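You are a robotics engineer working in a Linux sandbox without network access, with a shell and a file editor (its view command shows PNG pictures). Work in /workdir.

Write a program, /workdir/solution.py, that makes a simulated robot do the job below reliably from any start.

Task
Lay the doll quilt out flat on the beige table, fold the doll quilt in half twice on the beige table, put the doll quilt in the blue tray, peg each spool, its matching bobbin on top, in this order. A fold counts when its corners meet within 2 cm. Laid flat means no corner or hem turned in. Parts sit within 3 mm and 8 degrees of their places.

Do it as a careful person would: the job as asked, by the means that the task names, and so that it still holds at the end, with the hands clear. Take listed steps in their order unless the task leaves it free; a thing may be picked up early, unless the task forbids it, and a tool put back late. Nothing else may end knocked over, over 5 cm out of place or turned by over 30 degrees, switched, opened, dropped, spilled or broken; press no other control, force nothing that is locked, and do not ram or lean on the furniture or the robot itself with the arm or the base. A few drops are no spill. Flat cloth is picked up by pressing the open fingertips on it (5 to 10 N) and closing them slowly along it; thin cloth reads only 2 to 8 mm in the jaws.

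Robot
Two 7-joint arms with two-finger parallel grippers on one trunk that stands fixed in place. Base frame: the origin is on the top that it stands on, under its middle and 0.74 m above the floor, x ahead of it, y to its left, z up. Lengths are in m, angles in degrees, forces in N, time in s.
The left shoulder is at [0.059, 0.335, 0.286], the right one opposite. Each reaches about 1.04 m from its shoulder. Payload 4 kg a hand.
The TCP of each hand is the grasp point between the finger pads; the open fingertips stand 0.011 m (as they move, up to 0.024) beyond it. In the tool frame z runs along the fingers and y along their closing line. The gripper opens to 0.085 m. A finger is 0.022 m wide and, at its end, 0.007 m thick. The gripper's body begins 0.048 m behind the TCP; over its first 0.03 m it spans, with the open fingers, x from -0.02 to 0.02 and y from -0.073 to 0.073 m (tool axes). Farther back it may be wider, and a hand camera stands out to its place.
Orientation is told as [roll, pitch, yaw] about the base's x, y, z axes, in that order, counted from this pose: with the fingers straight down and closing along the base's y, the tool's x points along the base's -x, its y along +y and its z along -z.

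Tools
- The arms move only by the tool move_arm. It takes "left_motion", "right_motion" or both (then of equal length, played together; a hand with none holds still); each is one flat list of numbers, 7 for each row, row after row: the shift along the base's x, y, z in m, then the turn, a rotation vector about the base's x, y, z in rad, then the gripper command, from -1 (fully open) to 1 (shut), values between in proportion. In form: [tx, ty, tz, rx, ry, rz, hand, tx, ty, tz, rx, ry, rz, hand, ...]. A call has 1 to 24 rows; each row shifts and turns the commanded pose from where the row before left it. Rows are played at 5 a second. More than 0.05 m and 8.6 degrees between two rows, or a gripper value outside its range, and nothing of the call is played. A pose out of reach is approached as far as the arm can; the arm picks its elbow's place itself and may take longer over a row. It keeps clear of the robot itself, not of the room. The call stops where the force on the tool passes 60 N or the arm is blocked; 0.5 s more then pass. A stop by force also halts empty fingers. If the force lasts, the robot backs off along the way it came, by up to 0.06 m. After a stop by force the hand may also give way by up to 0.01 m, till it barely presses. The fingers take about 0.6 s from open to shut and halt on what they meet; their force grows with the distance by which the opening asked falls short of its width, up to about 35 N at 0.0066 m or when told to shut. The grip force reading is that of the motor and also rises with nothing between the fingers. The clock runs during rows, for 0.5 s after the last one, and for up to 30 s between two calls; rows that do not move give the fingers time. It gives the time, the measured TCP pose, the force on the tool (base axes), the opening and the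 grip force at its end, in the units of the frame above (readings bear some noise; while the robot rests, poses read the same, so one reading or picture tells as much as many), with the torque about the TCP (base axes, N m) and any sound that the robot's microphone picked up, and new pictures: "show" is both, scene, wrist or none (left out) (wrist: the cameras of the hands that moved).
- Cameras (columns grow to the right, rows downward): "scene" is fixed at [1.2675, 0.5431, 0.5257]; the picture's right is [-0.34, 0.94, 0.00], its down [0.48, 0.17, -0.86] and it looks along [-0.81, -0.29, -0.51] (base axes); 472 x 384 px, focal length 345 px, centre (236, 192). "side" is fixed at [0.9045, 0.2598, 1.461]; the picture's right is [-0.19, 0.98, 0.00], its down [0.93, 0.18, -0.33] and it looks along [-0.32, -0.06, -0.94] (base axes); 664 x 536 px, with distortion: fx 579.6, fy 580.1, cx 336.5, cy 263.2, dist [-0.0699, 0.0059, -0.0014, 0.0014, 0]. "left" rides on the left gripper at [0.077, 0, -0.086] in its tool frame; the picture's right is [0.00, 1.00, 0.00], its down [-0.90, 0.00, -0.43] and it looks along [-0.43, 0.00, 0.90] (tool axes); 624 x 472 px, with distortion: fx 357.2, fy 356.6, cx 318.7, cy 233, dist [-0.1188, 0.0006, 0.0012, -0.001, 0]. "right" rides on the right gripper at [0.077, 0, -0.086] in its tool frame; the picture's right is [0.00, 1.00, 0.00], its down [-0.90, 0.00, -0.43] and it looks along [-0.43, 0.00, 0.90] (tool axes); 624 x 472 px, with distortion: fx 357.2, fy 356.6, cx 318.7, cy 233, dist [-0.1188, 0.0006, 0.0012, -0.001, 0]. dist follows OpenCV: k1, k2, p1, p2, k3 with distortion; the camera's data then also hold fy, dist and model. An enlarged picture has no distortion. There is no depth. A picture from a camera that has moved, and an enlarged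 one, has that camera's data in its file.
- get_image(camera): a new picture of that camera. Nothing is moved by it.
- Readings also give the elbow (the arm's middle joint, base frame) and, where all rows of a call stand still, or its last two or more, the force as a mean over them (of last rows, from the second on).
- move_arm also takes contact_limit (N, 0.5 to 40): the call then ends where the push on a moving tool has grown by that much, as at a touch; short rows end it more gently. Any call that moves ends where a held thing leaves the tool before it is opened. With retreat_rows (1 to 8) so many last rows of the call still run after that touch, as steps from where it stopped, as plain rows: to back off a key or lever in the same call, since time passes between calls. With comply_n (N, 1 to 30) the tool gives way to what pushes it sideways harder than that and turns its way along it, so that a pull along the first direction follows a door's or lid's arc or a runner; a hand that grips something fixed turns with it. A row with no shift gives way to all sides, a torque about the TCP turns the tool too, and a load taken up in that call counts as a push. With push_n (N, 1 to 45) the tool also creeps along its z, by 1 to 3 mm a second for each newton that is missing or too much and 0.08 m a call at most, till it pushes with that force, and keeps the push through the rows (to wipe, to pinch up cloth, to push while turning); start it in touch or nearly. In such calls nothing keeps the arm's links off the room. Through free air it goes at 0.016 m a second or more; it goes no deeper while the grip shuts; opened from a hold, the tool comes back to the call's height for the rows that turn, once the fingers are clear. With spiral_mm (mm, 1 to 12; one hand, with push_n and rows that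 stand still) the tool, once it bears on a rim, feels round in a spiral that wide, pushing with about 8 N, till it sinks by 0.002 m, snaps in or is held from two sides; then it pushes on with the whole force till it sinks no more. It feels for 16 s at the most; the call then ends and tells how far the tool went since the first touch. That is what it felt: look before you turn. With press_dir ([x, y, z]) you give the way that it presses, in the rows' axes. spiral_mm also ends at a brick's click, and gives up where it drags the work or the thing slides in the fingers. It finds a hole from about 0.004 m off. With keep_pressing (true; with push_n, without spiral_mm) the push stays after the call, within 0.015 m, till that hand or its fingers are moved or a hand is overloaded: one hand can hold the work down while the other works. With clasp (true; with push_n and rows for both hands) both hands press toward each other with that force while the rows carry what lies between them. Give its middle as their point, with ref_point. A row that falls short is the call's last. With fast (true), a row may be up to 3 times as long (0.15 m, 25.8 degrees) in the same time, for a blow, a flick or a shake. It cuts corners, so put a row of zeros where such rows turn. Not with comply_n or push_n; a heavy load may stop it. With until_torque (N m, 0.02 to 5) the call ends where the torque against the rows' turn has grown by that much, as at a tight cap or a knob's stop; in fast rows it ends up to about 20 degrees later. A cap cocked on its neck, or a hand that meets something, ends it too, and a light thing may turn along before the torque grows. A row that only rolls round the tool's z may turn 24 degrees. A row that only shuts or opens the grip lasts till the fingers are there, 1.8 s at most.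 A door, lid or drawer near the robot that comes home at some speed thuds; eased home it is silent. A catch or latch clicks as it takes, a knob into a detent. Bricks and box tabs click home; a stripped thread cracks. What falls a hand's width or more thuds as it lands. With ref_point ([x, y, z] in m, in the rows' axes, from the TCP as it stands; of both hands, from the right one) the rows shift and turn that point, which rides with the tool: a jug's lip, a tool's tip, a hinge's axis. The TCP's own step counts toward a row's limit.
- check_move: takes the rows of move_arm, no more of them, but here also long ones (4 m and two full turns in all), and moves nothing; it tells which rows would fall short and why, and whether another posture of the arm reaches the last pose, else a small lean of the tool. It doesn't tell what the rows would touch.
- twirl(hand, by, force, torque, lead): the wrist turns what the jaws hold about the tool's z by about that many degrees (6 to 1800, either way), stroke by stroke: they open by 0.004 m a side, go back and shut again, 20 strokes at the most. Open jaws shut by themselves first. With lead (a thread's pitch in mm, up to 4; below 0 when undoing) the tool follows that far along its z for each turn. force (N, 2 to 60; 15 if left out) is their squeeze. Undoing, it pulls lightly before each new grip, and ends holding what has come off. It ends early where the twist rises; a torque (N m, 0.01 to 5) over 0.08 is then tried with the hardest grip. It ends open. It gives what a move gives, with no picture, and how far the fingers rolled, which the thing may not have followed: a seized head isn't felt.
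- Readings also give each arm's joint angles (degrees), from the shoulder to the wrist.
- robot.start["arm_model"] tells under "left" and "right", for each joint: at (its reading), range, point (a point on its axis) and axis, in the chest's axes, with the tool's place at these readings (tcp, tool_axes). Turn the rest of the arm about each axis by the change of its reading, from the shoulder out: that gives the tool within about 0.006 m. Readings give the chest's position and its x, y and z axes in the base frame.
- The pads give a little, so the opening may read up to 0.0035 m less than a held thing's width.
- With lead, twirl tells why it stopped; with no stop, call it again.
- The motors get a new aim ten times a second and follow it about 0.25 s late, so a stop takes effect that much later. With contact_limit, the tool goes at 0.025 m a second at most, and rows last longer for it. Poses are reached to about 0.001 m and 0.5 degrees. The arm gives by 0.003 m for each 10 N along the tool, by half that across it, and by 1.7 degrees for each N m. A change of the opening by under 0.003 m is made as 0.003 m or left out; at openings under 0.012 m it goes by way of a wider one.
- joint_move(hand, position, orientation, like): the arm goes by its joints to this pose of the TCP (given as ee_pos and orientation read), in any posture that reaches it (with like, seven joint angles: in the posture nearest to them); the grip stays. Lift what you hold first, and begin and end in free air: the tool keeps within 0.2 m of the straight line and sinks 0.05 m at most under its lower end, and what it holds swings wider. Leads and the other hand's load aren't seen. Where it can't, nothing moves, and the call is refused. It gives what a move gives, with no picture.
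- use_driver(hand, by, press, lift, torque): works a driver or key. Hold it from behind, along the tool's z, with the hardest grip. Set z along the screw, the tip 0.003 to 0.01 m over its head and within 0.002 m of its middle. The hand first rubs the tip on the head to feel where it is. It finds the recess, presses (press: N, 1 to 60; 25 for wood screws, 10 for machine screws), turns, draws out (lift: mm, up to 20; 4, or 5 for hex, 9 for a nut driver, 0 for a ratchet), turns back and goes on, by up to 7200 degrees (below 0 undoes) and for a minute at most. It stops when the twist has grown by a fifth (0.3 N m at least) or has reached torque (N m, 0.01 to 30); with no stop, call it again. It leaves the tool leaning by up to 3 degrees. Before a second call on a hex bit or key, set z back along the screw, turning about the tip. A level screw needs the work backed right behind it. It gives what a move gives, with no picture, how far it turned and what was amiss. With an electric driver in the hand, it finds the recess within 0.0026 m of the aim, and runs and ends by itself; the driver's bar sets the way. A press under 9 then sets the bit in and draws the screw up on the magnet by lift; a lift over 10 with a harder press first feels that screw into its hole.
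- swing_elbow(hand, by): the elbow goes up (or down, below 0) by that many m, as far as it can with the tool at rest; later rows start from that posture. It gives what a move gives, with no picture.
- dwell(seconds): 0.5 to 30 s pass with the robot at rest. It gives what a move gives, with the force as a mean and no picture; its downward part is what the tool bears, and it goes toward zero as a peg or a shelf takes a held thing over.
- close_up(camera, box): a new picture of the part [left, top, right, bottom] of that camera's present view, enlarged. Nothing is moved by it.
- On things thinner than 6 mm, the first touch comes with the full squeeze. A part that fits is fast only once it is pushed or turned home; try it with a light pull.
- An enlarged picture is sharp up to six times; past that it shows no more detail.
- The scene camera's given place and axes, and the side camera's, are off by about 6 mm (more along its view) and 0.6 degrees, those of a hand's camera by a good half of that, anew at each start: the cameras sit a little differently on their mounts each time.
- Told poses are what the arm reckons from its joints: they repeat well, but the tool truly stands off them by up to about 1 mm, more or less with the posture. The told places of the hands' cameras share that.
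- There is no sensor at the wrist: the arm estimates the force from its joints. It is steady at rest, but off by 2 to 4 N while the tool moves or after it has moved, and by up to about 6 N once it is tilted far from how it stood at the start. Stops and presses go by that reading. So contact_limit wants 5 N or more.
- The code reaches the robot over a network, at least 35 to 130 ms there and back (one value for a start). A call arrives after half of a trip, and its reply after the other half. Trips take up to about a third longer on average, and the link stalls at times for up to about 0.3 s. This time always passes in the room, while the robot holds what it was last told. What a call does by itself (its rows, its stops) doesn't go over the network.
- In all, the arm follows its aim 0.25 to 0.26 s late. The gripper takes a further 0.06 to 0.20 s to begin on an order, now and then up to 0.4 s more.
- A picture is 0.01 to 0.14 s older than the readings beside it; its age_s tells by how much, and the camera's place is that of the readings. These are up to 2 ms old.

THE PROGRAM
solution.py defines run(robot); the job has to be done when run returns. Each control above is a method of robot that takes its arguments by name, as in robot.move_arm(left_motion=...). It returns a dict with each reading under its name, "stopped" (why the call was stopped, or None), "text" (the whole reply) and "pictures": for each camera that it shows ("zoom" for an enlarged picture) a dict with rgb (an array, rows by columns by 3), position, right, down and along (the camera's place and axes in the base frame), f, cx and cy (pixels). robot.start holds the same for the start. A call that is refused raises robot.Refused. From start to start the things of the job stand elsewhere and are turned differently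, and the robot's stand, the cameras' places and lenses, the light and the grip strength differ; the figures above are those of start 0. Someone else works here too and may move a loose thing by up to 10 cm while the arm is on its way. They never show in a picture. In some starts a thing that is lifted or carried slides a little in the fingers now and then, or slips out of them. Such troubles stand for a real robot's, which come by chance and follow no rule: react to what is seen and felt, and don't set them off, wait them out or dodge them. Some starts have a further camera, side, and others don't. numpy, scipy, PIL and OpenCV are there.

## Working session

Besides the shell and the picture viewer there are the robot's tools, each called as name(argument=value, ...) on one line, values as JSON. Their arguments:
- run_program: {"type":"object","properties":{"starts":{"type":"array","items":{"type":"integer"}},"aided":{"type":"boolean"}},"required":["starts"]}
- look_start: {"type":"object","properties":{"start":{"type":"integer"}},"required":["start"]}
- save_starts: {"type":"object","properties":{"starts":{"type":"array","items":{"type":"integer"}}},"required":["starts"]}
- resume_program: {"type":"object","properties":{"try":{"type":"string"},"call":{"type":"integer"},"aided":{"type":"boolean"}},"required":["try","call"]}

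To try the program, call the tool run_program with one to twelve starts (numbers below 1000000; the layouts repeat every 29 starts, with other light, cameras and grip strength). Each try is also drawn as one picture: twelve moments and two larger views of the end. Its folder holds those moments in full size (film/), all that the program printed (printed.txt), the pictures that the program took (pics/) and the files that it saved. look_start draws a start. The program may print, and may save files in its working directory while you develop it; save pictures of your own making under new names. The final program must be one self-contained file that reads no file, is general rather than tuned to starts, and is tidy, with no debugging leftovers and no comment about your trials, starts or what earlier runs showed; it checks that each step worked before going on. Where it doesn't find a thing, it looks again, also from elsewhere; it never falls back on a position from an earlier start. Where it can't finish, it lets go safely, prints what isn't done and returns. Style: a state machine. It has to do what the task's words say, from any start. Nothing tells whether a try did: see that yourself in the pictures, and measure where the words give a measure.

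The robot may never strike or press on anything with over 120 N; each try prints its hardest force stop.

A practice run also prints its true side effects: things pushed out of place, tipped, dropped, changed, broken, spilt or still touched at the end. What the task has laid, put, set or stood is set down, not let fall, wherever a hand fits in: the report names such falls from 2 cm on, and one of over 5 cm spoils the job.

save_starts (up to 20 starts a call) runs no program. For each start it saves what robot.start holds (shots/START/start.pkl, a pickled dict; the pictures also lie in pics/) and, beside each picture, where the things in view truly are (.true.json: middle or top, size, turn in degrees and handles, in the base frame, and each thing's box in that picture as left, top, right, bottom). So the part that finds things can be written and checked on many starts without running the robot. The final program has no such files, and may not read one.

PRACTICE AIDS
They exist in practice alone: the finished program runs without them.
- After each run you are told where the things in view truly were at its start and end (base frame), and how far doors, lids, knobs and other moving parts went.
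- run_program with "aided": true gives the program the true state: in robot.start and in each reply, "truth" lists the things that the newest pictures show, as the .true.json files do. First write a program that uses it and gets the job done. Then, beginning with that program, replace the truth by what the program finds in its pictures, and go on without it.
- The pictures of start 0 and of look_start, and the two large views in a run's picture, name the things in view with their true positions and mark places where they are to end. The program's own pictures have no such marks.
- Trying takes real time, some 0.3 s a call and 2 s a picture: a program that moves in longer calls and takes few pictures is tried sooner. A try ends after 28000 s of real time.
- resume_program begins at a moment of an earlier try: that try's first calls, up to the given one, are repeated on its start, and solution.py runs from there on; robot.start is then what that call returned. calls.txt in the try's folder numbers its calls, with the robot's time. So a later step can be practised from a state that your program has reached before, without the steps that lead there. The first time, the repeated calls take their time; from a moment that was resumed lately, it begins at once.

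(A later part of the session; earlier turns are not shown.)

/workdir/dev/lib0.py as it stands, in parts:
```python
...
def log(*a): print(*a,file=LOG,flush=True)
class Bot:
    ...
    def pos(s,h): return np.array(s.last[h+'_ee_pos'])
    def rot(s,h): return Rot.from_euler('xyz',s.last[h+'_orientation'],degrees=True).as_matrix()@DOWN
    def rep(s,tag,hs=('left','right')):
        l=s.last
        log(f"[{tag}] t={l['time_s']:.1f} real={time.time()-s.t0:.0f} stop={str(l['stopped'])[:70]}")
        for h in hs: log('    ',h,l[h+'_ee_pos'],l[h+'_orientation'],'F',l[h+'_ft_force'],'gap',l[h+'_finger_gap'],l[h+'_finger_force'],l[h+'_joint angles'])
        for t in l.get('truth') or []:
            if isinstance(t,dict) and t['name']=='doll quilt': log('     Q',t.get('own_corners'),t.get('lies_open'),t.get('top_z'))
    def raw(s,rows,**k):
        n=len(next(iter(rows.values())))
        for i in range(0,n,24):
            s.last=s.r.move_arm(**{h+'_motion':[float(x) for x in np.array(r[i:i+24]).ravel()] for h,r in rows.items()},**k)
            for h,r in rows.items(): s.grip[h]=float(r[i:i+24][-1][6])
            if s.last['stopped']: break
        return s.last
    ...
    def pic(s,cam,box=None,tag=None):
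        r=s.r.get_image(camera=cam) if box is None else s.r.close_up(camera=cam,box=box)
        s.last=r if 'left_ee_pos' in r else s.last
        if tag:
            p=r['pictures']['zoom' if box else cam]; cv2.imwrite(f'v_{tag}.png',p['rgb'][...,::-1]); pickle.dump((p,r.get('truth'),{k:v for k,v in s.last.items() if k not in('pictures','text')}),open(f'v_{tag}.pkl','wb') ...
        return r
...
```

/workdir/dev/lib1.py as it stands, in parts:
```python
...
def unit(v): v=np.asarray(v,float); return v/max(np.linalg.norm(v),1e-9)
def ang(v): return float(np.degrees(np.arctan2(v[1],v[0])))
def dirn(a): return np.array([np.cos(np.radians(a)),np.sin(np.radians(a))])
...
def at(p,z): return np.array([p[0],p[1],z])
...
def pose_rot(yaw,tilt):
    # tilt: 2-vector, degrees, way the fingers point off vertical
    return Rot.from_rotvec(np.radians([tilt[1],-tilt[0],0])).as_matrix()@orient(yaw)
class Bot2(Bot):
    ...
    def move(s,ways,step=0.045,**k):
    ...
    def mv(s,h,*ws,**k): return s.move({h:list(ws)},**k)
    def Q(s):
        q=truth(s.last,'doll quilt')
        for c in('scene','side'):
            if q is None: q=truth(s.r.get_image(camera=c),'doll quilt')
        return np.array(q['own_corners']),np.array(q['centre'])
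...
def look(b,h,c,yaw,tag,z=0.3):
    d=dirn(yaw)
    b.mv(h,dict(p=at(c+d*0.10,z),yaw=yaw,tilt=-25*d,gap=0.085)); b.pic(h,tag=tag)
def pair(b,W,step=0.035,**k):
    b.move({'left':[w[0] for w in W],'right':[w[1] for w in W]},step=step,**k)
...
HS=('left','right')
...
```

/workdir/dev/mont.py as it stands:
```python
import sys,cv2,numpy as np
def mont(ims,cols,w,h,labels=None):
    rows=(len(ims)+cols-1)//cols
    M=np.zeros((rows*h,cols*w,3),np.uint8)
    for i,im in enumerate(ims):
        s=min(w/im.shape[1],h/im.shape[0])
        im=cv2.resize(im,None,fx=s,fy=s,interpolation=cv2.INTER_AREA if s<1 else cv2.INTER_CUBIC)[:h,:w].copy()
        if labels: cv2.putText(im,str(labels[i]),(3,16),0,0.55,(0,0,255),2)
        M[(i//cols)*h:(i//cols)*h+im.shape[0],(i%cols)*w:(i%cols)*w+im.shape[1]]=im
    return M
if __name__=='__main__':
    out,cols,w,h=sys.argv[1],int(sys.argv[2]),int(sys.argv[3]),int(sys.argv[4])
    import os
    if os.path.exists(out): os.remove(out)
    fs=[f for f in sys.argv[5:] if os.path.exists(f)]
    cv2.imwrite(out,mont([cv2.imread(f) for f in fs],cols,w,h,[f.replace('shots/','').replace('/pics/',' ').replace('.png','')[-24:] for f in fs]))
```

View /workdir/view/a.png

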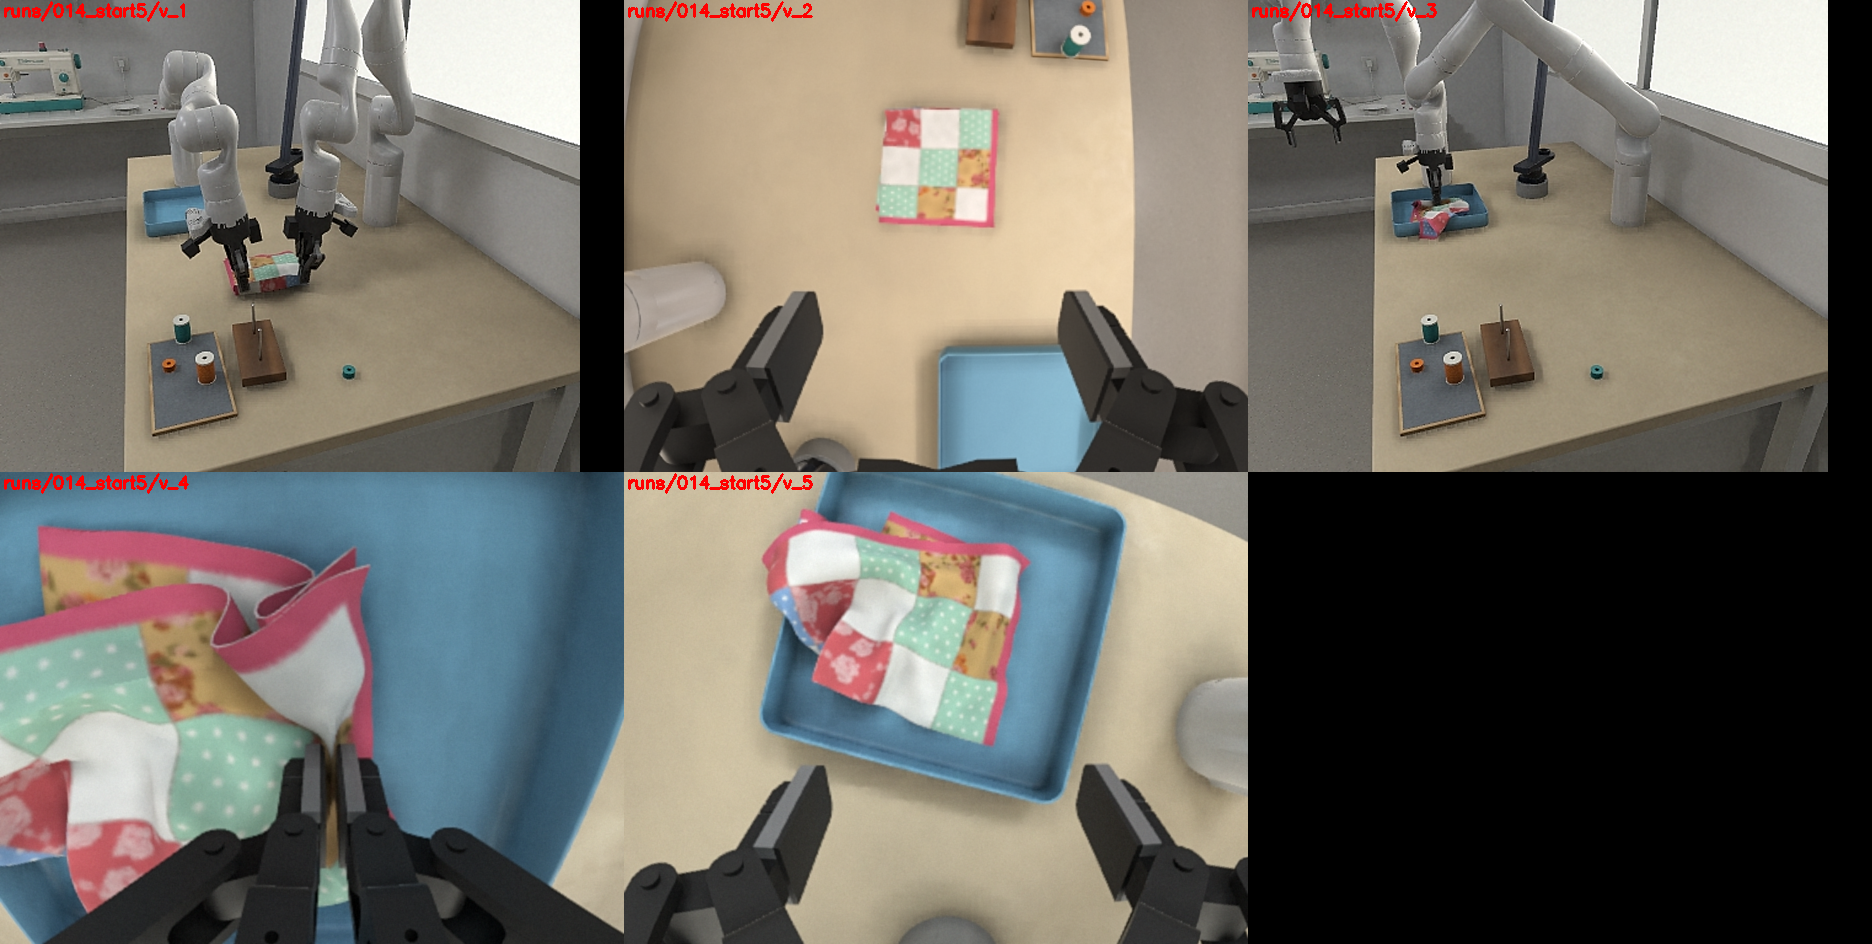

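```bash
cd /workdir; cat > dev/e9.py <<'E'
U,V=dirn(45),dirn(135); M=np.array([0.44,0.18])
def view(b,tag,M=M):
    b.mv('left',dict(p=[0.48,0.5,0.25],yaw=-135))
    look(b,'right',M,-135,tag,0.4); b.rep('view '+tag,[])
    C,c=b.Q(); return C[:,:2],c[:2]
def letgo(b,hs,T=None,gap=0.05):
    k=lambda h: dict(tilt=T[h]) if T else {}
    b.move({h:[dict(gap=gap,**k(h)),k(h),k(h),dict(p=at(b.pos(h)[:2],0.11),**k(h))] for h in hs}); b.rep('released',hs)
def duo(b,G,Y,T,w):
    b.move({h:[dict(p=at(G[h]+T[h]*-0.01,0.2),yaw=Y[h],tilt=T[h],gap=w),dict(p=at(G[h],0.1),tilt=T[h]),dict(p=at(G[h],0.036),tilt=T[h])] for h in HS})
    b.move({h:[dict(p=at(G[h],0.005),tilt=T[h])] for h in G},step=0.005,contact_limit=6); b.rep('touch')
    b.raw({h:[[0,0,0,0,0,0,x] for x in np.linspace(b.grip[h],1,5)[1:]]+[[0,0,0,0,0,0,1]] for h in G},push_n=7); b.rep('closed')
def run(robot):
    b=Bot2(robot)
    C,c=b.Q(); C=C[:,:2]; c=c[:2]
    A=(C[0]+C[3])/2; B=(C[1]+C[2])/2; e=unit(A-B); n=np.array([-e[1],e[0]]); n*=np.sign(n@(c-A))
    m=(A+B)/2; G={'right':m+n*0.016,'left':m+n*0.146}; T={'left':-n*8,'right':n*8}
    Y={'left':ang(n)+180,'right':ang(n)}
    duo(b,G,Y,T,0.06)
    pair(b,[tuple(dict(p=at(G[h]+e*v,z),tilt=T[h]) for h in HS) for v,z in((0.0,0.05),(0,0.2),(-0.17,0.2),(-0.17,0.18))],0.04); b.rep('hang')
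    pair(b,[tuple(dict(p=at(G[h]+e*v,z),tilt=T[h]) for h in HS) for v,z in((-0.10,0.15),(0.02,0.055),(0.05,0.04))],0.03); b.rep('folded')
    letgo(b,HS,T)
    b.move({'left':[dict(p=[0.45,0.42,0.2])],'right':[dict(p=[0.5,0.0,0.2])]})
    C,c=view(b,'1')
    b.mv('right',dict(p=[0.5,0.0,0.2]))
    r=(C[1]+C[2]+C[3])/3+e*0.164
    G={'right':r+n*0.02-e*0.012,'left':r+n*0.145-e*0.012}
    duo(b,G,Y,T,0.05)
    b.pic('left',tag='2'); b.pic('right',tag='3')
    t=np.array([0.269,-0.157]); m=(G['left']+G['right'])/2
    def both(c,z,lean): return tuple(dict(p=at(c+G[h]-m,z),tilt=T[h]-e*lean) for h in HS)
    pair(b,[both(m,0.05,0),both(m-e*0.12,0.23,0),both(t-e*0.095,0.23,25),both(t-e*0.095,0.19,25)],0.04); b.rep('hang')
    pair(b,[both(t-e*0.05,0.155,25),both(t+e*0.045,0.065,20),both(t+e*0.065,0.045,15)],0.03); b.rep('in')
    b.pic('scene',tag='4')
    letgo(b,HS,{h:T[h]-e*15 for h in HS},0.035)
    b.mv('right',dict(p=[0.5,-0.25,0.25]))
    look(b,'left',t,150,'5',0.2); b.rep('end')
E
cat dev/lib0.py dev/lib1.py dev/e9.py > solution.py
```

```text
(no output)
```

resume_program(try="runs/013_start5", call=36, aided=true)

```text
start 5: the program ran to its end; ended at 145 s after 23 calls; force stops 0; side effects: none; picture: runs/015_start5/film.png
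truly, at the start (base frame, m): doll quilt middle [0.518, 0.475, 0.017], its own corners [[0.559, 0.481, 0.001], [0.547, 0.397, 0.001], [0.402, 0.548, 0.001], [0.576, 0.619, 0.002]], 29% lying open; beige table top [0.172, 0.082, 0.0], turned 45.0 degrees; basket top [0.269, -0.157, 0.004], turned 45.0 degrees; peg stand middle [0.685, 0.319, 0.042], turned 40.0 degrees; teal quilting spool middle [0.717, 0.188, 0.03], turned 56.0 degrees; teal bobbin middle [0.655, 0.472, 0.006], turned 141.0 degrees; orange quilting spool middle [0.776, 0.282, 0.03], turned 45.0 degrees; orange bobbin middle [0.784, 0.214, 0.014], turned 45.0 degrees; blue tray middle [0.269, -0.157, 0.02], turned 45.0 degrees
truly, at the end (base frame, m): doll quilt middle [0.285, -0.165, 0.006], its own corners [[0.295, -0.277, 0.005], [0.292, -0.271, 0.017], [0.28, -0.278, 0.007], [0.284, -0.278, 0.007]], 26% lying open; beige table top [0.172, 0.082, 0.0], turned 45.0 degrees; basket top [0.269, -0.157, 0.004], turned 45.0 degrees; peg stand middle [0.685, 0.319, 0.042], turned 40.0 degrees; teal quilting spool middle [0.717, 0.188, 0.03], turned 56.0 degrees; teal bobbin middle [0.655, 0.472, 0.006], turned 141.0 degrees; orange quilting spool middle [0.776, 0.282, 0.03], turned 45.0 degrees; orange bobbin middle [0.784, 0.214, 0.014], turned 45.0 degrees; blue tray middle [0.269, -0.157, 0.02], turned 45.0 degrees
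```

```bash
cd /workdir; d=$(ls -d runs/*_start* | tail -1); cut -c1-160 $d/log.txt; python3 dev/mont.py view/a.png 3 624 472 $d/v_{1,2,3,4,5,6}.png
```

```text
[touch] t=92.3 real=9 stop=stopped in row 5 (left hand): the force on the tool changed by as much
     left [0.384, 0.2241, 0.0212] [-0.2, -7.7, -45.9] F [-0.2, 0.5, -0.7] gap 0.0605 0.1 [11.9, 34.2, -2.8, 133.1, -22.8, 6.8, -125.8]
     right [0.4734, 0.1299, 0.0215] [-0.1, -7.9, 134.2] F [-0.5, 0.9, 3.3] gap 0.0598 0.5 [46.1, 58.2, 4.5, 66.6, -14.1, 56.1, -81.5]
     Q [[0.609, 0.236, 0.001], [0.369, 0.002, 0.009], [0.361, 0.001, 0.001], [0.602, 0.236, 0.001]] 0.52 0.014
[closed] t=96.1 real=26 stop=None
     left [0.3851, 0.2231, 0.0262] [0.3, -8.2, -45.8] F [0.0, -2.1, 7.0] gap 0.0024 43.6 [12.5, 33.2, -2.5, 133.4, -23.2, 6.8, -125.8]
     right [0.4744, 0.1308, 0.0265] [-0.3, -7.8, 134.3] F [0.8, -0.4, 6.4] gap 0.0031 43.9 [46.1, 57.8, 4.6, 66.3, -14.0, 56.4, -81.6]
     Q [[0.586, 0.234, 0.002], [0.372, 0.026, 0.01], [0.37, 0.021, 0.002], [0.585, 0.235, 0.001]] 0.44 0.025
[hang] t=102.5 real=60 stop=None
     left [0.2594, 0.1054, 0.1754] [-0.4, -7.9, -45.8] F [1.0, -2.2, -1.3] gap 0.0024 43.5 [120.9, 24.3, 95.7, 132.0, -37.2, 49.0, -135.8]
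     right [0.3518, 0.011, 0.1766] [0.4, -8.2, 134.2] F [-0.7, 0.4, 1.7] gap 0.0031 43.4 [46.8, 26.8, 4.6, 97.8, -12.3, 56.8, -81.5]
     Q [[0.364, 0.019, 0.003], [0.342, -0.009, 0.004], [0.35, -0.008, 0.001], [0.348, 0.012, 0.001]] 0.06 0.171
[folded] t=105.5 real=76 stop=None
     left [0.4193, 0.2584, 0.0402] [0.1, -8.0, -46.0] F [0.9, -1.4, -3.6] gap 0.0024 43.8 [42.7, 40.8, 50.8, 129.2, -70.0, 38.6, -72.6]
     right [0.5094, 0.1646, 0.0395] [0.1, -8.0, 134.3] F [-1.4, -1.4, 0.5] gap 0.0031 43.7 [45.9, 64.1, 5.4, 49.1, -13.9, 67.8, -83.8]
     Q [[0.419, 0.07, 0.001], [0.412, 0.051, 0.009], [0.414, 0.047, 0.001], [0.406, 0.067, 0.001]] 0.25 0.037
[released] t=107.2 real=82 stop=None
     left [0.4194, 0.2581, 0.1103] [0.2, -8.1, -46.1] F [0.6, -1.3, -1.1] gap 0.05 0.0 [51.7, 32.4, 62.6, 125.8, -52.6, 45.5, -87.9]
     right [0.51, 0.1647, 0.1098] [-0.1, -7.9, 134.3] F [0.3, 1.3, 3.4] gap 0.05 0.0 [46.0, 59.6, 5.9, 45.5, -13.4, 75.4, -85.3]
     Q [[0.419, 0.069, 0.001], [0.411, 0.051, 0.009], [0.414, 0.047, 0.001], [0.406, 0.067, 0.001]] 0.27 0.023
[view 1] t=115.7 real=92 stop=None
     Q [[0.419, 0.069, 0.001], [0.411, 0.051, 0.009], [0.414, 0.047, 0.001], [0.406, 0.067, 0.001]] 0.27 0.023
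[touch] t=124.0 real=102 stop=stopped in row 5 (left hand): the force on the tool changed by as much
     left [0.4186, 0.2651, 0.0239] [0.0, -8.0, -45.8] F [1.8, -1.5, -1.3] gap 0.05 0.4 [30.5, 38.3, 34.1, 129.5, -68.4, 27.8, -73.3]
     right [0.5045, 0.1753, 0.0245] [0.3, -8.1, 134.3] F [-0.1, 0.3, 4.6] gap 0.05 0.1 [47.4, 66.1, 7.4, 47.6, -16.1, 67.7, -83.8]
     Q [[0.419, 0.069, 0.001], [0.411, 0.051, 0.009], [0.414, 0.047, 0.001], [0.405, 0.067, 0.001]] 0.27 0.022
[closed] t=127.4 real=118 stop=None
     left [0.4193, 0.2644, 0.0267] [0.3, -8.2, -45.6] F [-1.7, -0.2, 10.2] gap 0.0116 41.8 [30.8, 37.8, 34.3, 129.6, -68.2, 27.6, -73.9]
     right [0.5056, 0.1763, 0.0281] [-0.1, -8.2, 134.4] F [0.0, -0.7, 7.1] gap 0.0085 43.4 [47.3, 65.7, 7.4, 47.8, -16.1, 67.5, -83.6]
     Q [[0.431, 0.077, 0.001], [0.434, 0.066, 0.01], [0.43, 0.059, 0.001], [0.417, 0.075, 0.001]] 0.24 0.03
[hang] t=132.3 real=144 stop=None
     left [0.157, -0.1789, 0.1868] [-25.4, -7.3, -43.8] F [1.8, -2.0, -0.8] gap 0.0105 38.0 [100.2, 31.1, 48.4, 105.8, -60.0, 54.9, -155.7]
     right [0.2434, -0.2695, 0.1861] [25.4, -7.6, 132.5] F [-2.6, -0.9, 4.0] gap 0.0082 43.0 [32.8, 15.6, 13.8, 121.2, 0.0, 69.8, -64.4]
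     Q [[0.258, -0.286, 0.018], [0.228, -0.311, 0.037], [0.231, -0.309, 0.018], [0.255, -0.304, 0.021]] 0.1 0.185
[in] t=135.4 real=161 stop=None
     left [0.2713, -0.0665, 0.0452] [-15.1, -8.1, -44.4] F [1.6, -2.5, -1.1] gap 0.0105 38.6 [82.3, 43.2, 43.8, 118.3, -73.4, 44.8, -121.5]
     right [0.36, -0.1554, 0.0452] [15.2, -8.1, 133.3] F [-0.4, -3.2, 1.7] gap 0.0082 42.8 [32.7, 40.0, 8.2, 108.5, -10.7, 49.3, -63.0]
     Q [[0.295, -0.277, 0.005], [0.292, -0.27, 0.017], [0.28, -0.278, 0.007], [0.285, -0.278, 0.007]] 0.24 0.045
[released] t=137.9 real=170 stop=None
     left [0.2709, -0.0659, 0.1096] [-14.9, -7.6, -44.5] F [1.1, -0.5, -3.1] gap 0.0357 0.0 [87.5, 36.1, 51.1, 115.3, -60.5, 50.5, -134.0]
     right [0.3595, -0.1555, 0.1098] [14.9, -8.0, 133.3] F [1.0, -0.7, 2.1] gap 0.0354 0.1 [33.6, 32.4, 9.4, 106.2, -9.0, 58.8, -64.8]
     Q [[0.295, -0.277, 0.005], [0.292, -0.271, 0.017], [0.28, -0.278, 0.007], [0.284, -0.278, 0.007]] 0.26 0.021
[end] t=144.7 real=178 stop=None
     left [0.1829, -0.1084, 0.2001] [-0.1, 24.8, 149.9] F [1.7, -1.2, -3.9] gap 0.0853 0.1 [121.2, 22.0, 43.8, 112.8, 7.2, 35.4, -56.9]
     right [0.4997, -0.2508, 0.2488] [0.1, 0.3, 134.5] F [-1.1, -0.4, 0.8] gap 0.0354 0.0 [20.3, 21.7, 14.1, 91.0, -5.2, 67.9, -50.7]
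     Q [[0.295, -0.277, 0.005], [0.292, -0.271, 0.017], [0.28, -0.278, 0.007], [0.284, -0.278, 0.007]] 0.26 0.021
```

View /workdir/view/a.png

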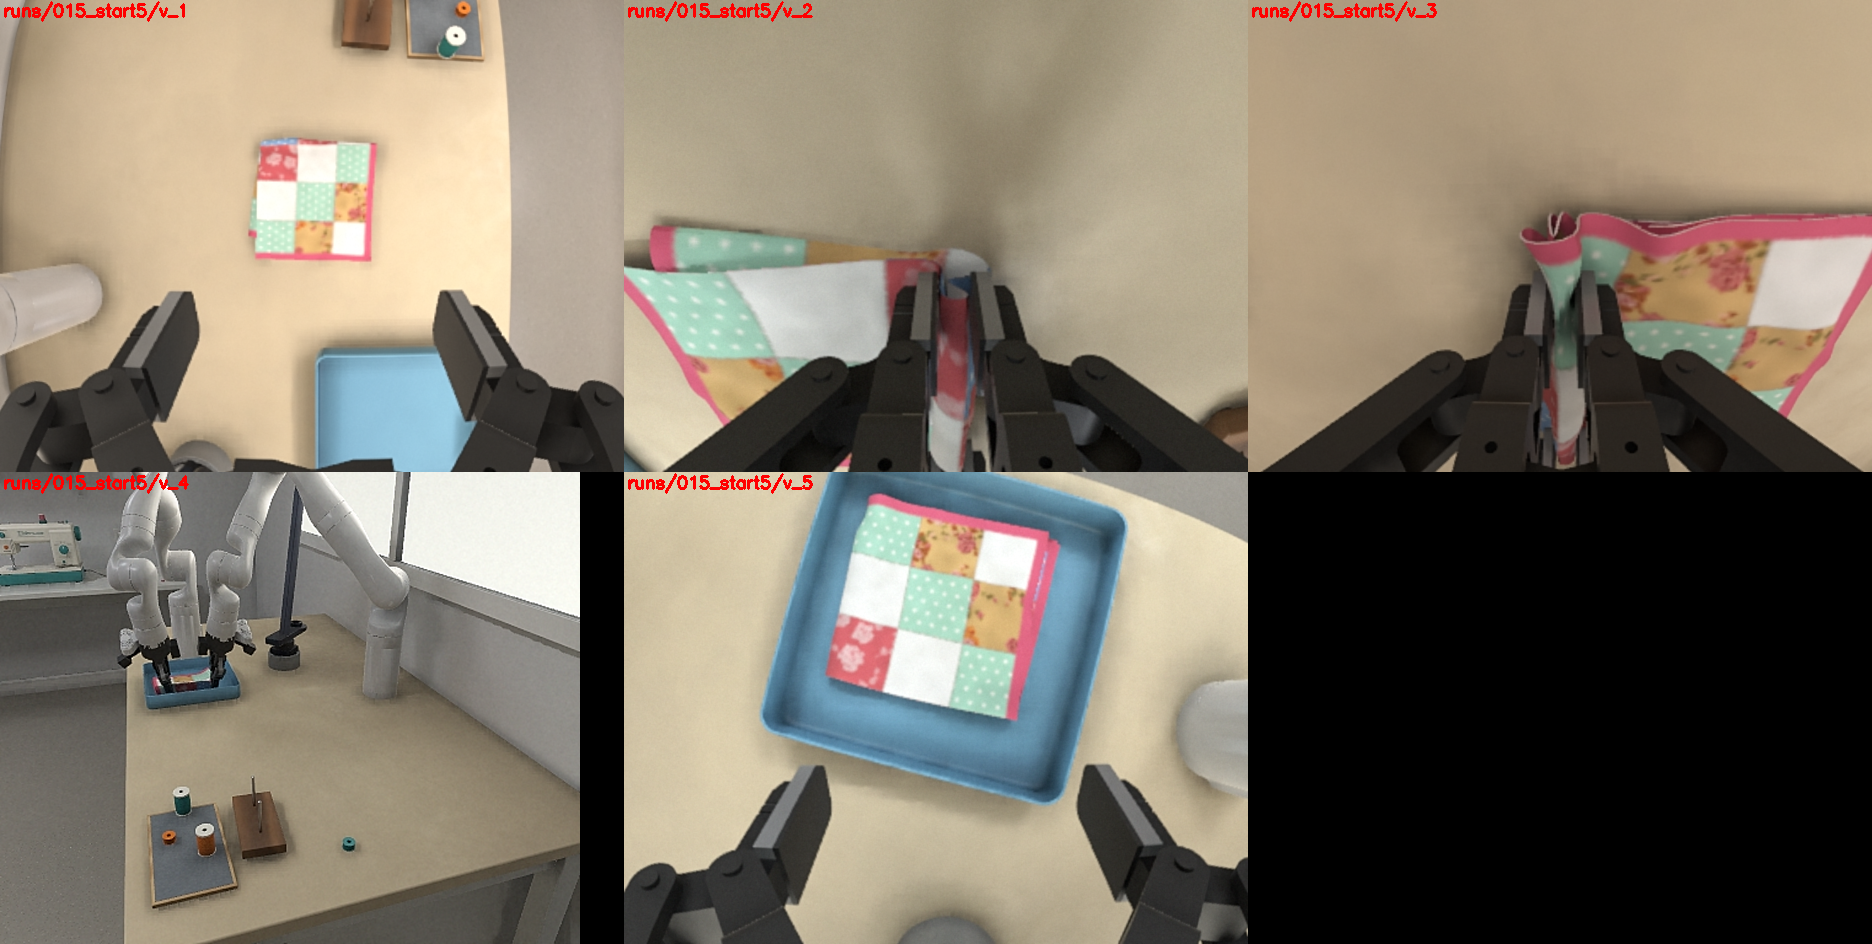

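```bash
cd /workdir; python3 - <<'E'
s=open('dev/e9.py').read()
s=s[:s.index('def run')]+'''
def uv(b,tag):
    C,c=b.Q(); D=(C-C[2])*1000
    log(tag,'rel c2 (u,v,z):',[(int(d[:2]@U),int(d[:2]@V),int(d[2])) for d in D])
def run(robot):
    b=Bot2(robot)
    C,c=b.Q(); C=C[:,:2]; c=c[:2]
    A=(C[0]+C[3])/2; B=(C[1]+C[2])/2; e=unit(A-B); n=np.array([-e[1],e[0]]); n*=np.sign(n@(c-A))
    m=(A+B)/2; G={'right':m+n*0.016,'left':m+n*0.146}
    Y={'left':ang(n),'right':ang(n)}
    T={'left':-n*8,'right':n*8}
    b.move({h:[dict(p=at(G[h]+T[h]*-0.01,0.1),yaw=Y[h],tilt=T[h],gap=0.06)] for h in HS})
    for l,r in((0,0),(5,5),(8,8),(5,15),(10,15),(5,25),(15,15)):
        T={'left':-n*l,'right':n*r}
        rows={h+'_motion':[float(x) for x in(*(at(G[h],0.03)-b.pos(h)),*Rot.from_matrix(pose_rot(Y[h],T[h])@b.rot(h).T).as_rotvec(),b.grip[h])] for h in HS}
        log(l,r,robot.check_move(**rows)['text'][:400])
    T={'left':-n*10,'right':n*15}
    duo(b,G,Y,T,0.06); uv(b,'closed')
    pair(b,[tuple(dict(p=at(G[h]+e*v,z),tilt=T[h]) for h in HS) for v,z in((0.0,0.05),(0,0.22),(-0.17,0.22),(-0.17,0.20))],0.04); b.rep('hang'); uv(b,'hang')
    pair(b,[tuple(dict(p=at(G[h]+e*v,z),tilt=T[h]) for h in HS) for v,z in((-0.11,0.16),(0.0,0.05),(0.02,0.033))],0.03); uv(b,'low')
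    pair(b,[tuple(dict(p=at(G[h]+e*v,z),tilt=T[h]) for h in HS) for v,z in((0.08,0.033),)],0.03); b.rep('folded'); uv(b,'dragged')
    letgo(b,HS,T); uv(b,'released')
    b.move({'left':[dict(p=[0.45,0.42,0.2])],'right':[dict(p=[0.5,0.0,0.2])]})
    C,c=view(b,'1')
    b.mv('right',dict(p=[0.5,0.0,0.2]))
    r=(C[1]+C[2]+C[3])/3+e*0.164
    G={'right':r+n*0.02-e*0.005,'left':r+n*0.145-e*0.005}
    duo(b,G,Y,T,0.04); uv(b,'repinched')
    b.pic('left',tag='2'); b.pic('right',tag='3')
    t=np.array([0.269,-0.157]); m=(G['left']+G['right'])/2
    def both(c,z,lean): return tuple(dict(p=at(c+G[h]-m,z),tilt=T[h]-e*lean) for h in HS)
    pair(b,[both(m,0.05,0),both(m-e*0.12,0.24,0),both(t-e*0.085,0.24,25),both(t-e*0.085,0.2,25)],0.04); b.rep('hang'); uv(b,'hang')
    pair(b,[both(t-e*0.04,0.16,25),both(t+e*0.05,0.06,20),both(t+e*0.075,0.04,15)],0.03); b.rep('in')
    b.pic('scene',tag='4')
    letgo(b,HS,{h:T[h]-e*15 for h in HS},0.03); uv(b,'tray')
    b.mv('right',dict(p=[0.5,-0.25,0.25]))
    look(b,'left',t,150,'5',0.2); b.rep('end')
'''
open('dev/e10.py','w').write(s)
E
cat dev/lib0.py dev/lib1.py dev/e10.py > solution.py
```

```text
(no output)
```

resume_program(try="runs/013_start5", call=36, aided=true)

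```text
start 5: the program ran to its end; ended at 158 s after 33 calls; force stops 0; side effects: none; picture: runs/016_start5/film.png
truly, at the start (base frame, m): doll quilt middle [0.518, 0.475, 0.017], its own corners [[0.559, 0.481, 0.001], [0.547, 0.397, 0.001], [0.402, 0.548, 0.001], [0.576, 0.619, 0.002]], 29% lying open; beige table top [0.172, 0.082, 0.0], turned 45.0 degrees; basket top [0.269, -0.157, 0.004], turned 45.0 degrees; peg stand middle [0.685, 0.319, 0.042], turned 40.0 degrees; teal quilting spool middle [0.717, 0.188, 0.03], turned 56.0 degrees; teal bobbin middle [0.655, 0.472, 0.006], turned 141.0 degrees; orange quilting spool middle [0.776, 0.282, 0.03], turned 45.0 degrees; orange bobbin middle [0.784, 0.214, 0.014], turned 45.0 degrees; blue tray middle [0.269, -0.157, 0.02], turned 45.0 degrees
truly, at the end (base frame, m): doll quilt middle [0.272, -0.158, 0.008], its own corners [[0.291, -0.261, 0.005], [0.283, -0.259, 0.012], [0.272, -0.275, 0.009], [0.264, -0.269, 0.005]], 25% lying open; beige table top [0.172, 0.082, 0.0], turned 45.0 degrees; basket top [0.269, -0.157, 0.004], turned 45.0 degrees; peg stand middle [0.685, 0.319, 0.042], turned 40.0 degrees; teal quilting spool middle [0.717, 0.188, 0.03], turned 56.0 degrees; teal bobbin middle [0.655, 0.472, 0.006], turned 141.0 degrees; orange quilting spool middle [0.776, 0.282, 0.03], turned 45.0 degrees; orange bobbin middle [0.784, 0.214, 0.014], turned 45.0 degrees; blue tray middle [0.269, -0.157, 0.02], turned 45.0 degrees
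```

```bash
cd /workdir; d=$(ls -d runs/*_start* | tail -1); grep -v ' Q ' $d/log.txt | cut -c1-330; python3 dev/mont.py view/a.png 3 468 354 $d/v_{1,2,3,4,5,6}.png
```

```text
0 0 every row is in reach
5 5 every row is in reach
8 8 every row is in reach
5 15 every row is in reach
10 15 every row is in reach
5 25 every row is in reach
15 15 every row is in reach
[touch] t=95.1 real=16 stop=stopped in row 5 (left hand): the force on the tool changed by as much
     left [0.3833, 0.2236, 0.0215] [-0.1, 10.0, 134.3] F [0.3, -0.9, -1.0] gap 0.0605 0.2 [5.9, 34.5, -9.7, 135.0, 5.6, 2.3, 26.7]
     right [0.4742, 0.1303, 0.0225] [-0.1, -14.9, 134.5] F [1.3, -1.6, 2.5] gap 0.0598 0.6 [41.2, 59.1, 1.6, 65.9, -19.4, 57.5, -75.1]
[closed] t=102.7 real=59 stop=None
     left [0.3847, 0.2231, 0.0266] [-0.2, 10.5, 134.1] F [0.4, -1.9, 7.8] gap 0.0054 6.4 [5.3, 33.7, -10.3, 135.1, 5.8, 2.7, 26.7]
     right [0.4759, 0.131, 0.0271] [-0.1, -15.1, 134.6] F [0.2, -0.6, 7.3] gap 0.0027 43.9 [41.1, 58.9, 1.6, 65.3, -19.3, 58.3, -75.1]
closed rel c2 (u,v,z): [(303, 2, 0), (4, 1, 8), (0, 0, 0), (302, 4, -1)]
[hang] t=105.7 real=79 stop=None
     left [0.2591, 0.1058, 0.1959] [0.1, 9.8, 134.2] F [0.5, 0.0, -0.9] gap 0.0024 44.3 [12.4, 2.8, -37.1, 128.6, 3.4, 39.3, -5.9]
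     right [0.3501, 0.0098, 0.1982] [0.1, -15.1, 134.5] F [0.2, -2.9, 1.0] gap 0.0027 43.5 [40.1, 25.6, 1.6, 96.8, -18.1, 60.6, -74.8]
hang rel c2 (u,v,z): [(23, 9, 1), (-4, 7, 2), (0, 0, 0), (21, 8, 2)]
low rel c2 (u,v,z): [(28, 2, -1), (0, 5, 9), (0, 0, 0), (13, 9, -1)]
[folded] t=109.5 real=104 stop=None
     left [0.4404, 0.279, 0.0331] [0.1, 10.0, 134.1] F [-2.7, -2.7, 4.2] gap 0.0024 43.3 [-13.9, 36.7, -21.4, 125.3, 24.3, 13.9, 19.9]
     right [0.5317, 0.1858, 0.0337] [-0.2, -14.8, 134.7] F [1.3, -1.3, 3.3] gap 0.0027 43.9 [41.9, 70.7, 3.6, 36.2, -18.9, 74.7, -80.8]
dragged rel c2 (u,v,z): [(26, 2, -1), (0, 4, 9), (0, 0, 0), (12, 9, -1)]
[released] t=111.5 real=114 stop=None
     left [0.4392, 0.2786, 0.1092] [-0.5, 10.1, 134.1] F [-0.5, -0.1, -2.6] gap 0.05 0.1 [-22.4, 26.8, -32.6, 122.1, 17.6, 27.6, 24.5]
     right [0.5312, 0.1864, 0.1103] [-0.3, -14.8, 134.6] F [-0.6, -1.3, 3.5] gap 0.05 0.1 [42.0, 66.5, 3.9, 31.5, -18.4, 83.2, -83.5]
released rel c2 (u,v,z): [(27, 4, -1), (0, 4, 9), (0, 0, 0), (12, 9, -1)]
[view 1] t=120.9 real=126 stop=None
[touch] t=136.7 real=144 stop=stopped in row 21 (right hand): the force on the tool changed by as mu
     left [0.4473, 0.2944, 0.0252] [1.1, 9.8, 141.8] F [0.2, -1.3, 0.3] gap 0.0401 0.4 [-12.3, 37.3, -16.2, 124.6, 13.4, 12.4, 25.3]
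     right [0.545, 0.1833, 0.0252] [-3.5, -14.0, 148.7] F [0.5, -1.5, 3.2] gap 0.0394 0.0 [41.4, 73.4, 4.8, 31.4, -19.5, 77.1, -67.0]
[closed] t=144.7 real=181 stop=None
     left [0.4501, 0.2943, 0.0269] [0.7, 10.5, 141.5] F [0.3, -2.4, 8.9] gap 0.0024 44.0 [-12.6, 37.1, -16.4, 124.8, 13.6, 11.7, 25.5]
     right [0.5462, 0.1831, 0.0257] [-3.7, -14.3, 148.8] F [-0.1, -3.2, 6.1] gap 0.0027 43.6 [41.1, 73.6, 4.6, 31.1, -19.6, 77.3, -66.8]
repinched rel c2 (u,v,z): [(21, -3, -1), (3, 3, 9), (0, 0, 0), (7, 3, -1)]
[hang] t=149.5 real=211 stop=None
     left [0.1621, -0.1723, 0.1962] [26.2, 5.9, 142.9] F [1.4, 1.4, -1.1] gap 0.0024 44.3 [39.5, 28.8, -38.5, 105.2, -1.6, 31.7, -31.5]
     right [0.251, -0.2613, 0.1972] [21.8, -20.1, 144.3] F [0.1, -0.4, 3.6] gap 0.0027 44.4 [24.1, 17.7, 9.0, 116.7, -3.4, 75.2, -44.8]
hang rel c2 (u,v,z): [(9, 4, 9), (-23, 7, 39), (0, 0, 0), (0, 9, -2)]
[in] t=152.1 real=225 stop=None
     left [0.2799, -0.059, 0.0394] [16.7, 7.8, 142.8] F [0.3, -1.7, -2.0] gap 0.0024 43.6 [32.6, 40.5, -25.1, 118.5, 7.1, 12.4, -19.0]
     right [0.3675, -0.1496, 0.04] [11.4, -18.4, 146.4] F [-0.3, -1.1, 3.2] gap 0.0027 43.6 [26.3, 43.1, 5.2, 104.4, -14.6, 53.7, -42.8]
[released] t=154.0 real=233 stop=None
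     left [0.28, -0.059, 0.1103] [16.2, 8.1, 142.7] F [0.8, -0.5, -2.0] gap 0.0303 0.1 [28.4, 31.6, -31.0, 115.5, 6.1, 24.3, -20.7]
     right [0.3667, -0.1487, 0.1106] [11.0, -17.8, 146.5] F [-0.3, -1.7, 1.5] gap 0.0299 0.1 [27.4, 34.8, 6.3, 102.6, -12.9, 62.8, -45.5]
tray rel c2 (u,v,z): [(23, -3, -3), (19, 3, 3), (0, 0, 0), (-1, 9, -3)]
[end] t=158.2 real=237 stop=None
     left [0.1815, -0.1077, 0.1999] [0.1, 25.1, 150.1] F [-0.1, -0.3, 0.3] gap 0.0853 0.1 [88.9, 18.5, 0.4, 112.1, 33.4, 40.7, -82.7]
     right [0.4997, -0.2496, 0.2497] [0.2, -0.1, 148.3] F [-1.2, -2.3, 1.3] gap 0.0299 0.1 [18.8, 21.9, 12.2, 90.3, -4.7, 68.6, -37.4]
```

View /workdir/view/a.png

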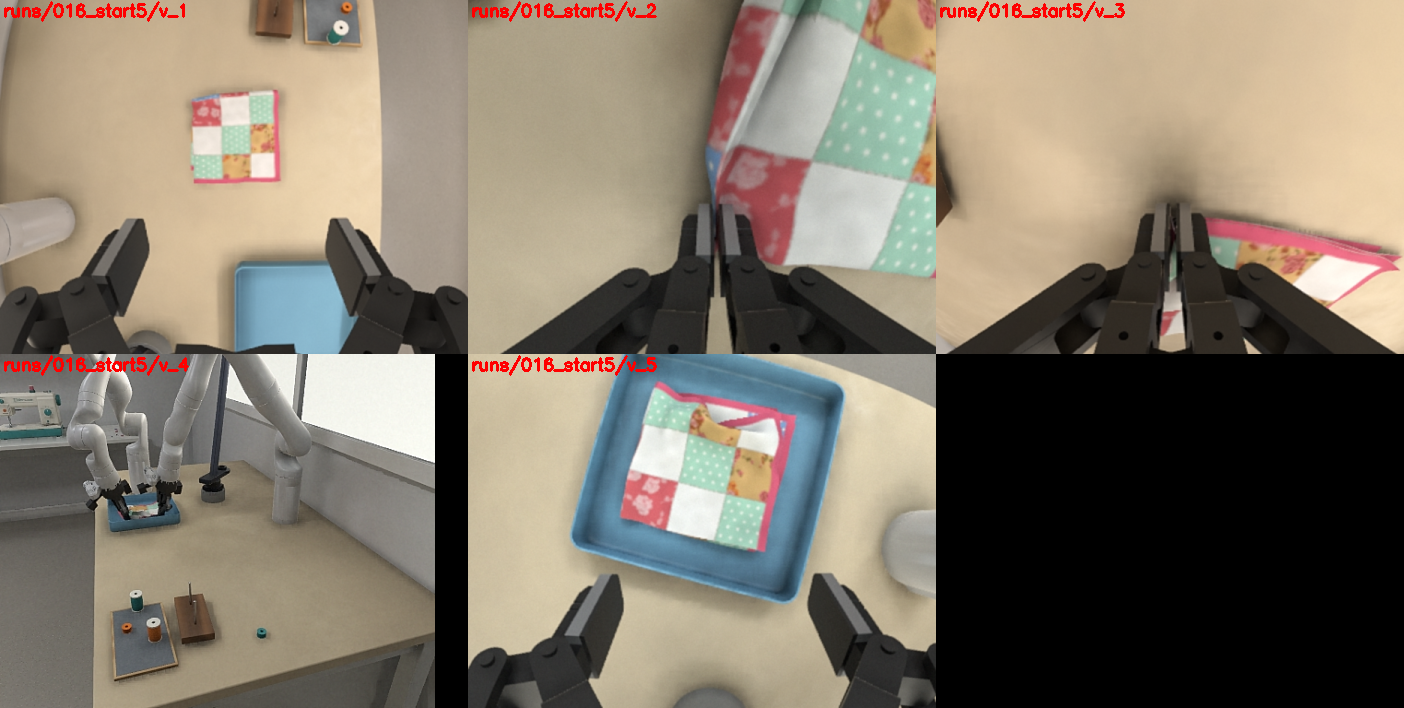

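```bash
cd /workdir; python3 - <<'E'
s=open('dev/e10.py').read()
s=s[:s.index('def run')]+'''
def run(robot):
    b=Bot2(robot)
    C,c=b.Q(); C=C[:,:2]; c=c[:2]
    A=(C[0]+C[3])/2; B=(C[1]+C[2])/2; e=unit(A-B); n=np.array([-e[1],e[0]]); n*=np.sign(n@(c-A))
    m=(A+B)/2; G={'right':m+n*0.016,'left':m+n*0.146}
    Y={'left':ang(n),'right':ang(n)}
    T={'left':-n*8,'right':n*10}
    b.move({h:[dict(p=at(G[h]+T[h]*-0.01,0.15),yaw=Y[h],tilt=T[h],gap=0.05)] for h in HS})
    duo(b,G,Y,T,0.05); uv(b,'closed')
    def P(v,z,lean=0): return tuple(dict(p=at(G[h]+e*v-n*0.02,z),tilt=T[h]-e*lean) for h in HS)
    pair(b,[P(0,0.05),P(0,0.22),P(-0.15,0.22),P(-0.15,0.20)],0.04); uv(b,'hang'); b.pic('right',tag='1')
    pair(b,[P(-0.09,0.16),P(0.02,0.05),P(0.05,0.04)],0.03); uv(b,'+u lean 0'); b.pic('right',tag='2')
    pair(b,[P(0.05,0.22),P(0.10,0.22),P(0.10,0.20)],0.04)
    pair(b,[P(0.05,0.16),P(-0.06,0.05),P(-0.08,0.04)],0.03); uv(b,'-u lean 0'); b.pic('right',tag='3')
    pair(b,[P(-0.08,0.04,-25)],0.03); uv(b,'-u then lean 25')
    pair(b,[P(-0.05,0.22,-25),P(0.14,0.22,-45),P(0.14,0.20,-45)],0.04); uv(b,'hang 45'); b.pic('right',tag='4')
    pair(b,[P(0.09,0.16,-45),P(-0.02,0.055,-45),P(-0.04,0.045,-45)],0.03); uv(b,'-u lean 45'); b.pic('right',tag='5'); b.rep('x')
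    letgo(b,HS,{h:T[h]+e*45 for h in HS},0.03); uv(b,'released')
    b.move({'left':[dict(p=[0.45,0.42,0.2])],'right':[dict(p=[0.5,0.0,0.2])]})
    C,c=view(b,'6')
'''
open('dev/e11.py','w').write(s)
E
cat dev/lib0.py dev/lib1.py dev/e11.py > solution.py
```

```text
(no output)
```

resume_program(try="runs/013_start5", call=36, aided=true)

```text
start 5: the program ran to its end; ended at 132 s after 21 calls; force stops 0; side effects: none; picture: runs/017_start5/film.png
truly, at the start (base frame, m): doll quilt middle [0.518, 0.475, 0.017], its own corners [[0.559, 0.481, 0.001], [0.547, 0.397, 0.001], [0.402, 0.548, 0.001], [0.576, 0.619, 0.002]], 29% lying open; beige table top [0.172, 0.082, 0.0], turned 45.0 degrees; basket top [0.269, -0.157, 0.004], turned 45.0 degrees; peg stand middle [0.685, 0.319, 0.042], turned 40.0 degrees; teal quilting spool middle [0.717, 0.188, 0.03], turned 56.0 degrees; teal bobbin middle [0.655, 0.472, 0.006], turned 141.0 degrees; orange quilting spool middle [0.776, 0.282, 0.03], turned 45.0 degrees; orange bobbin middle [0.784, 0.214, 0.014], turned 45.0 degrees; blue tray middle [0.269, -0.157, 0.02], turned 45.0 degrees
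truly, at the end (base frame, m): doll quilt middle [0.469, 0.208, 0.011], its own corners [[0.59, 0.19, 0.001], [0.537, 0.166, 0.001], [0.49, 0.288, 0.001], [0.544, 0.277, 0.001]], 29% lying open; beige table top [0.172, 0.082, 0.0], turned 45.0 degrees; basket top [0.269, -0.157, 0.004], turned 45.0 degrees; peg stand middle [0.685, 0.319, 0.042], turned 40.0 degrees; teal quilting spool middle [0.717, 0.188, 0.03], turned 56.0 degrees; teal bobbin middle [0.655, 0.472, 0.006], turned 141.0 degrees; orange quilting spool middle [0.776, 0.282, 0.03], turned 45.0 degrees; orange bobbin middle [0.784, 0.214, 0.014], turned 45.0 degrees
```

```bash
cd /workdir; d=$(ls -d runs/*_start* | tail -1); grep -v ' Q ' $d/log.txt | cut -c1-170; python3 dev/mont.py view/a.png 3 624 472 $d/v_{1,2,3,4,5,6}.png
```

```text
[touch] t=93.8 real=12 stop=stopped in row 5 (left hand): the force on the tool changed by as much
     left [0.3835, 0.2236, 0.0231] [0.1, 7.9, 133.9] F [-0.7, -1.5, -0.4] gap 0.0503 0.0 [7.9, 34.2, -8.2, 133.1, 3.5, 6.3, 28.2]
     right [0.4742, 0.1311, 0.0238] [0.0, -9.9, 134.3] F [1.6, -1.6, 2.5] gap 0.05 0.4 [45.0, 58.5, 4.3, 65.8, -16.2, 57.2, -79.5]
[closed] t=101.3 real=57 stop=None
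     left [0.3847, 0.2229, 0.0265] [-0.4, 8.2, 133.9] F [-0.8, -2.0, 9.5] gap 0.0044 5.6 [8.6, 33.5, -7.8, 133.3, 3.5, 6.3, 27.9]
     right [0.4754, 0.1317, 0.0264] [-0.1, -10.3, 134.5] F [1.2, -1.1, 5.9] gap 0.002 43.4 [44.7, 58.4, 4.1, 65.5, -16.3, 57.6, -79.0]
closed rel c2 (u,v,z): [(304, -4, -1), (7, 0, 8), (0, 0, 0), (304, 1, -1)]
hang rel c2 (u,v,z): [(28, -53, 20), (-10, -36, 24), (0, 0, 0), (42, 8, 0)]
+u lean 0 rel c2 (u,v,z): [(55, -59, -2), (33, -46, 5), (0, 0, 0), (42, 22, -2)]
-u lean 0 rel c2 (u,v,z): [(36, -79, -1), (-48, -42, -1), (0, 0, 0), (64, 10, -1)]
-u then lean 25 rel c2 (u,v,z): [(38, -78, 0), (-48, -41, 0), (0, 0, 0), (65, 12, 0)]
hang 45 rel c2 (u,v,z): [(37, -126, 39), (16, -119, 36), (0, 0, 0), (38, -21, 0)]
-u lean 45 rel c2 (u,v,z): [(1, -140, 0), (-53, -119, 0), (0, 0, 0), (29, -45, 0)]
[x] t=120.7 real=200 stop=None
     left [0.3687, 0.18, 0.0443] [-45.4, 6.9, 131.2] F [0.6, 0.1, -3.7] gap 0.0024 44.0 [101.2, 59.1, 51.4, 135.2, 20.8, 8.3, -39.7]
     right [0.4599, 0.088, 0.0448] [-45.4, -9.0, 138.1] F [1.5, -1.6, 2.3] gap 0.002 43.6 [12.0, 56.9, -39.7, 122.1, -15.6, -35.9, -53.1]
[released] t=122.5 real=208 stop=None
     left [0.3688, 0.18, 0.1113] [-45.2, 7.1, 131.1] F [-2.8, -1.3, -3.8] gap 0.0303 0.0 [105.1, 46.8, 58.0, 135.2, 24.8, 18.0, -34.9]
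     right [0.4592, 0.088, 0.1101] [-45.4, -9.0, 138.1] F [1.2, -0.8, 2.7] gap 0.0299 0.1 [11.4, 45.7, -40.7, 121.9, -21.6, -26.4, -53.3]
released rel c2 (u,v,z): [(1, -140, 0), (-53, -119, 0), (0, 0, 0), (30, -45, 0)]
[view 6] t=131.8 real=219 stop=None
```

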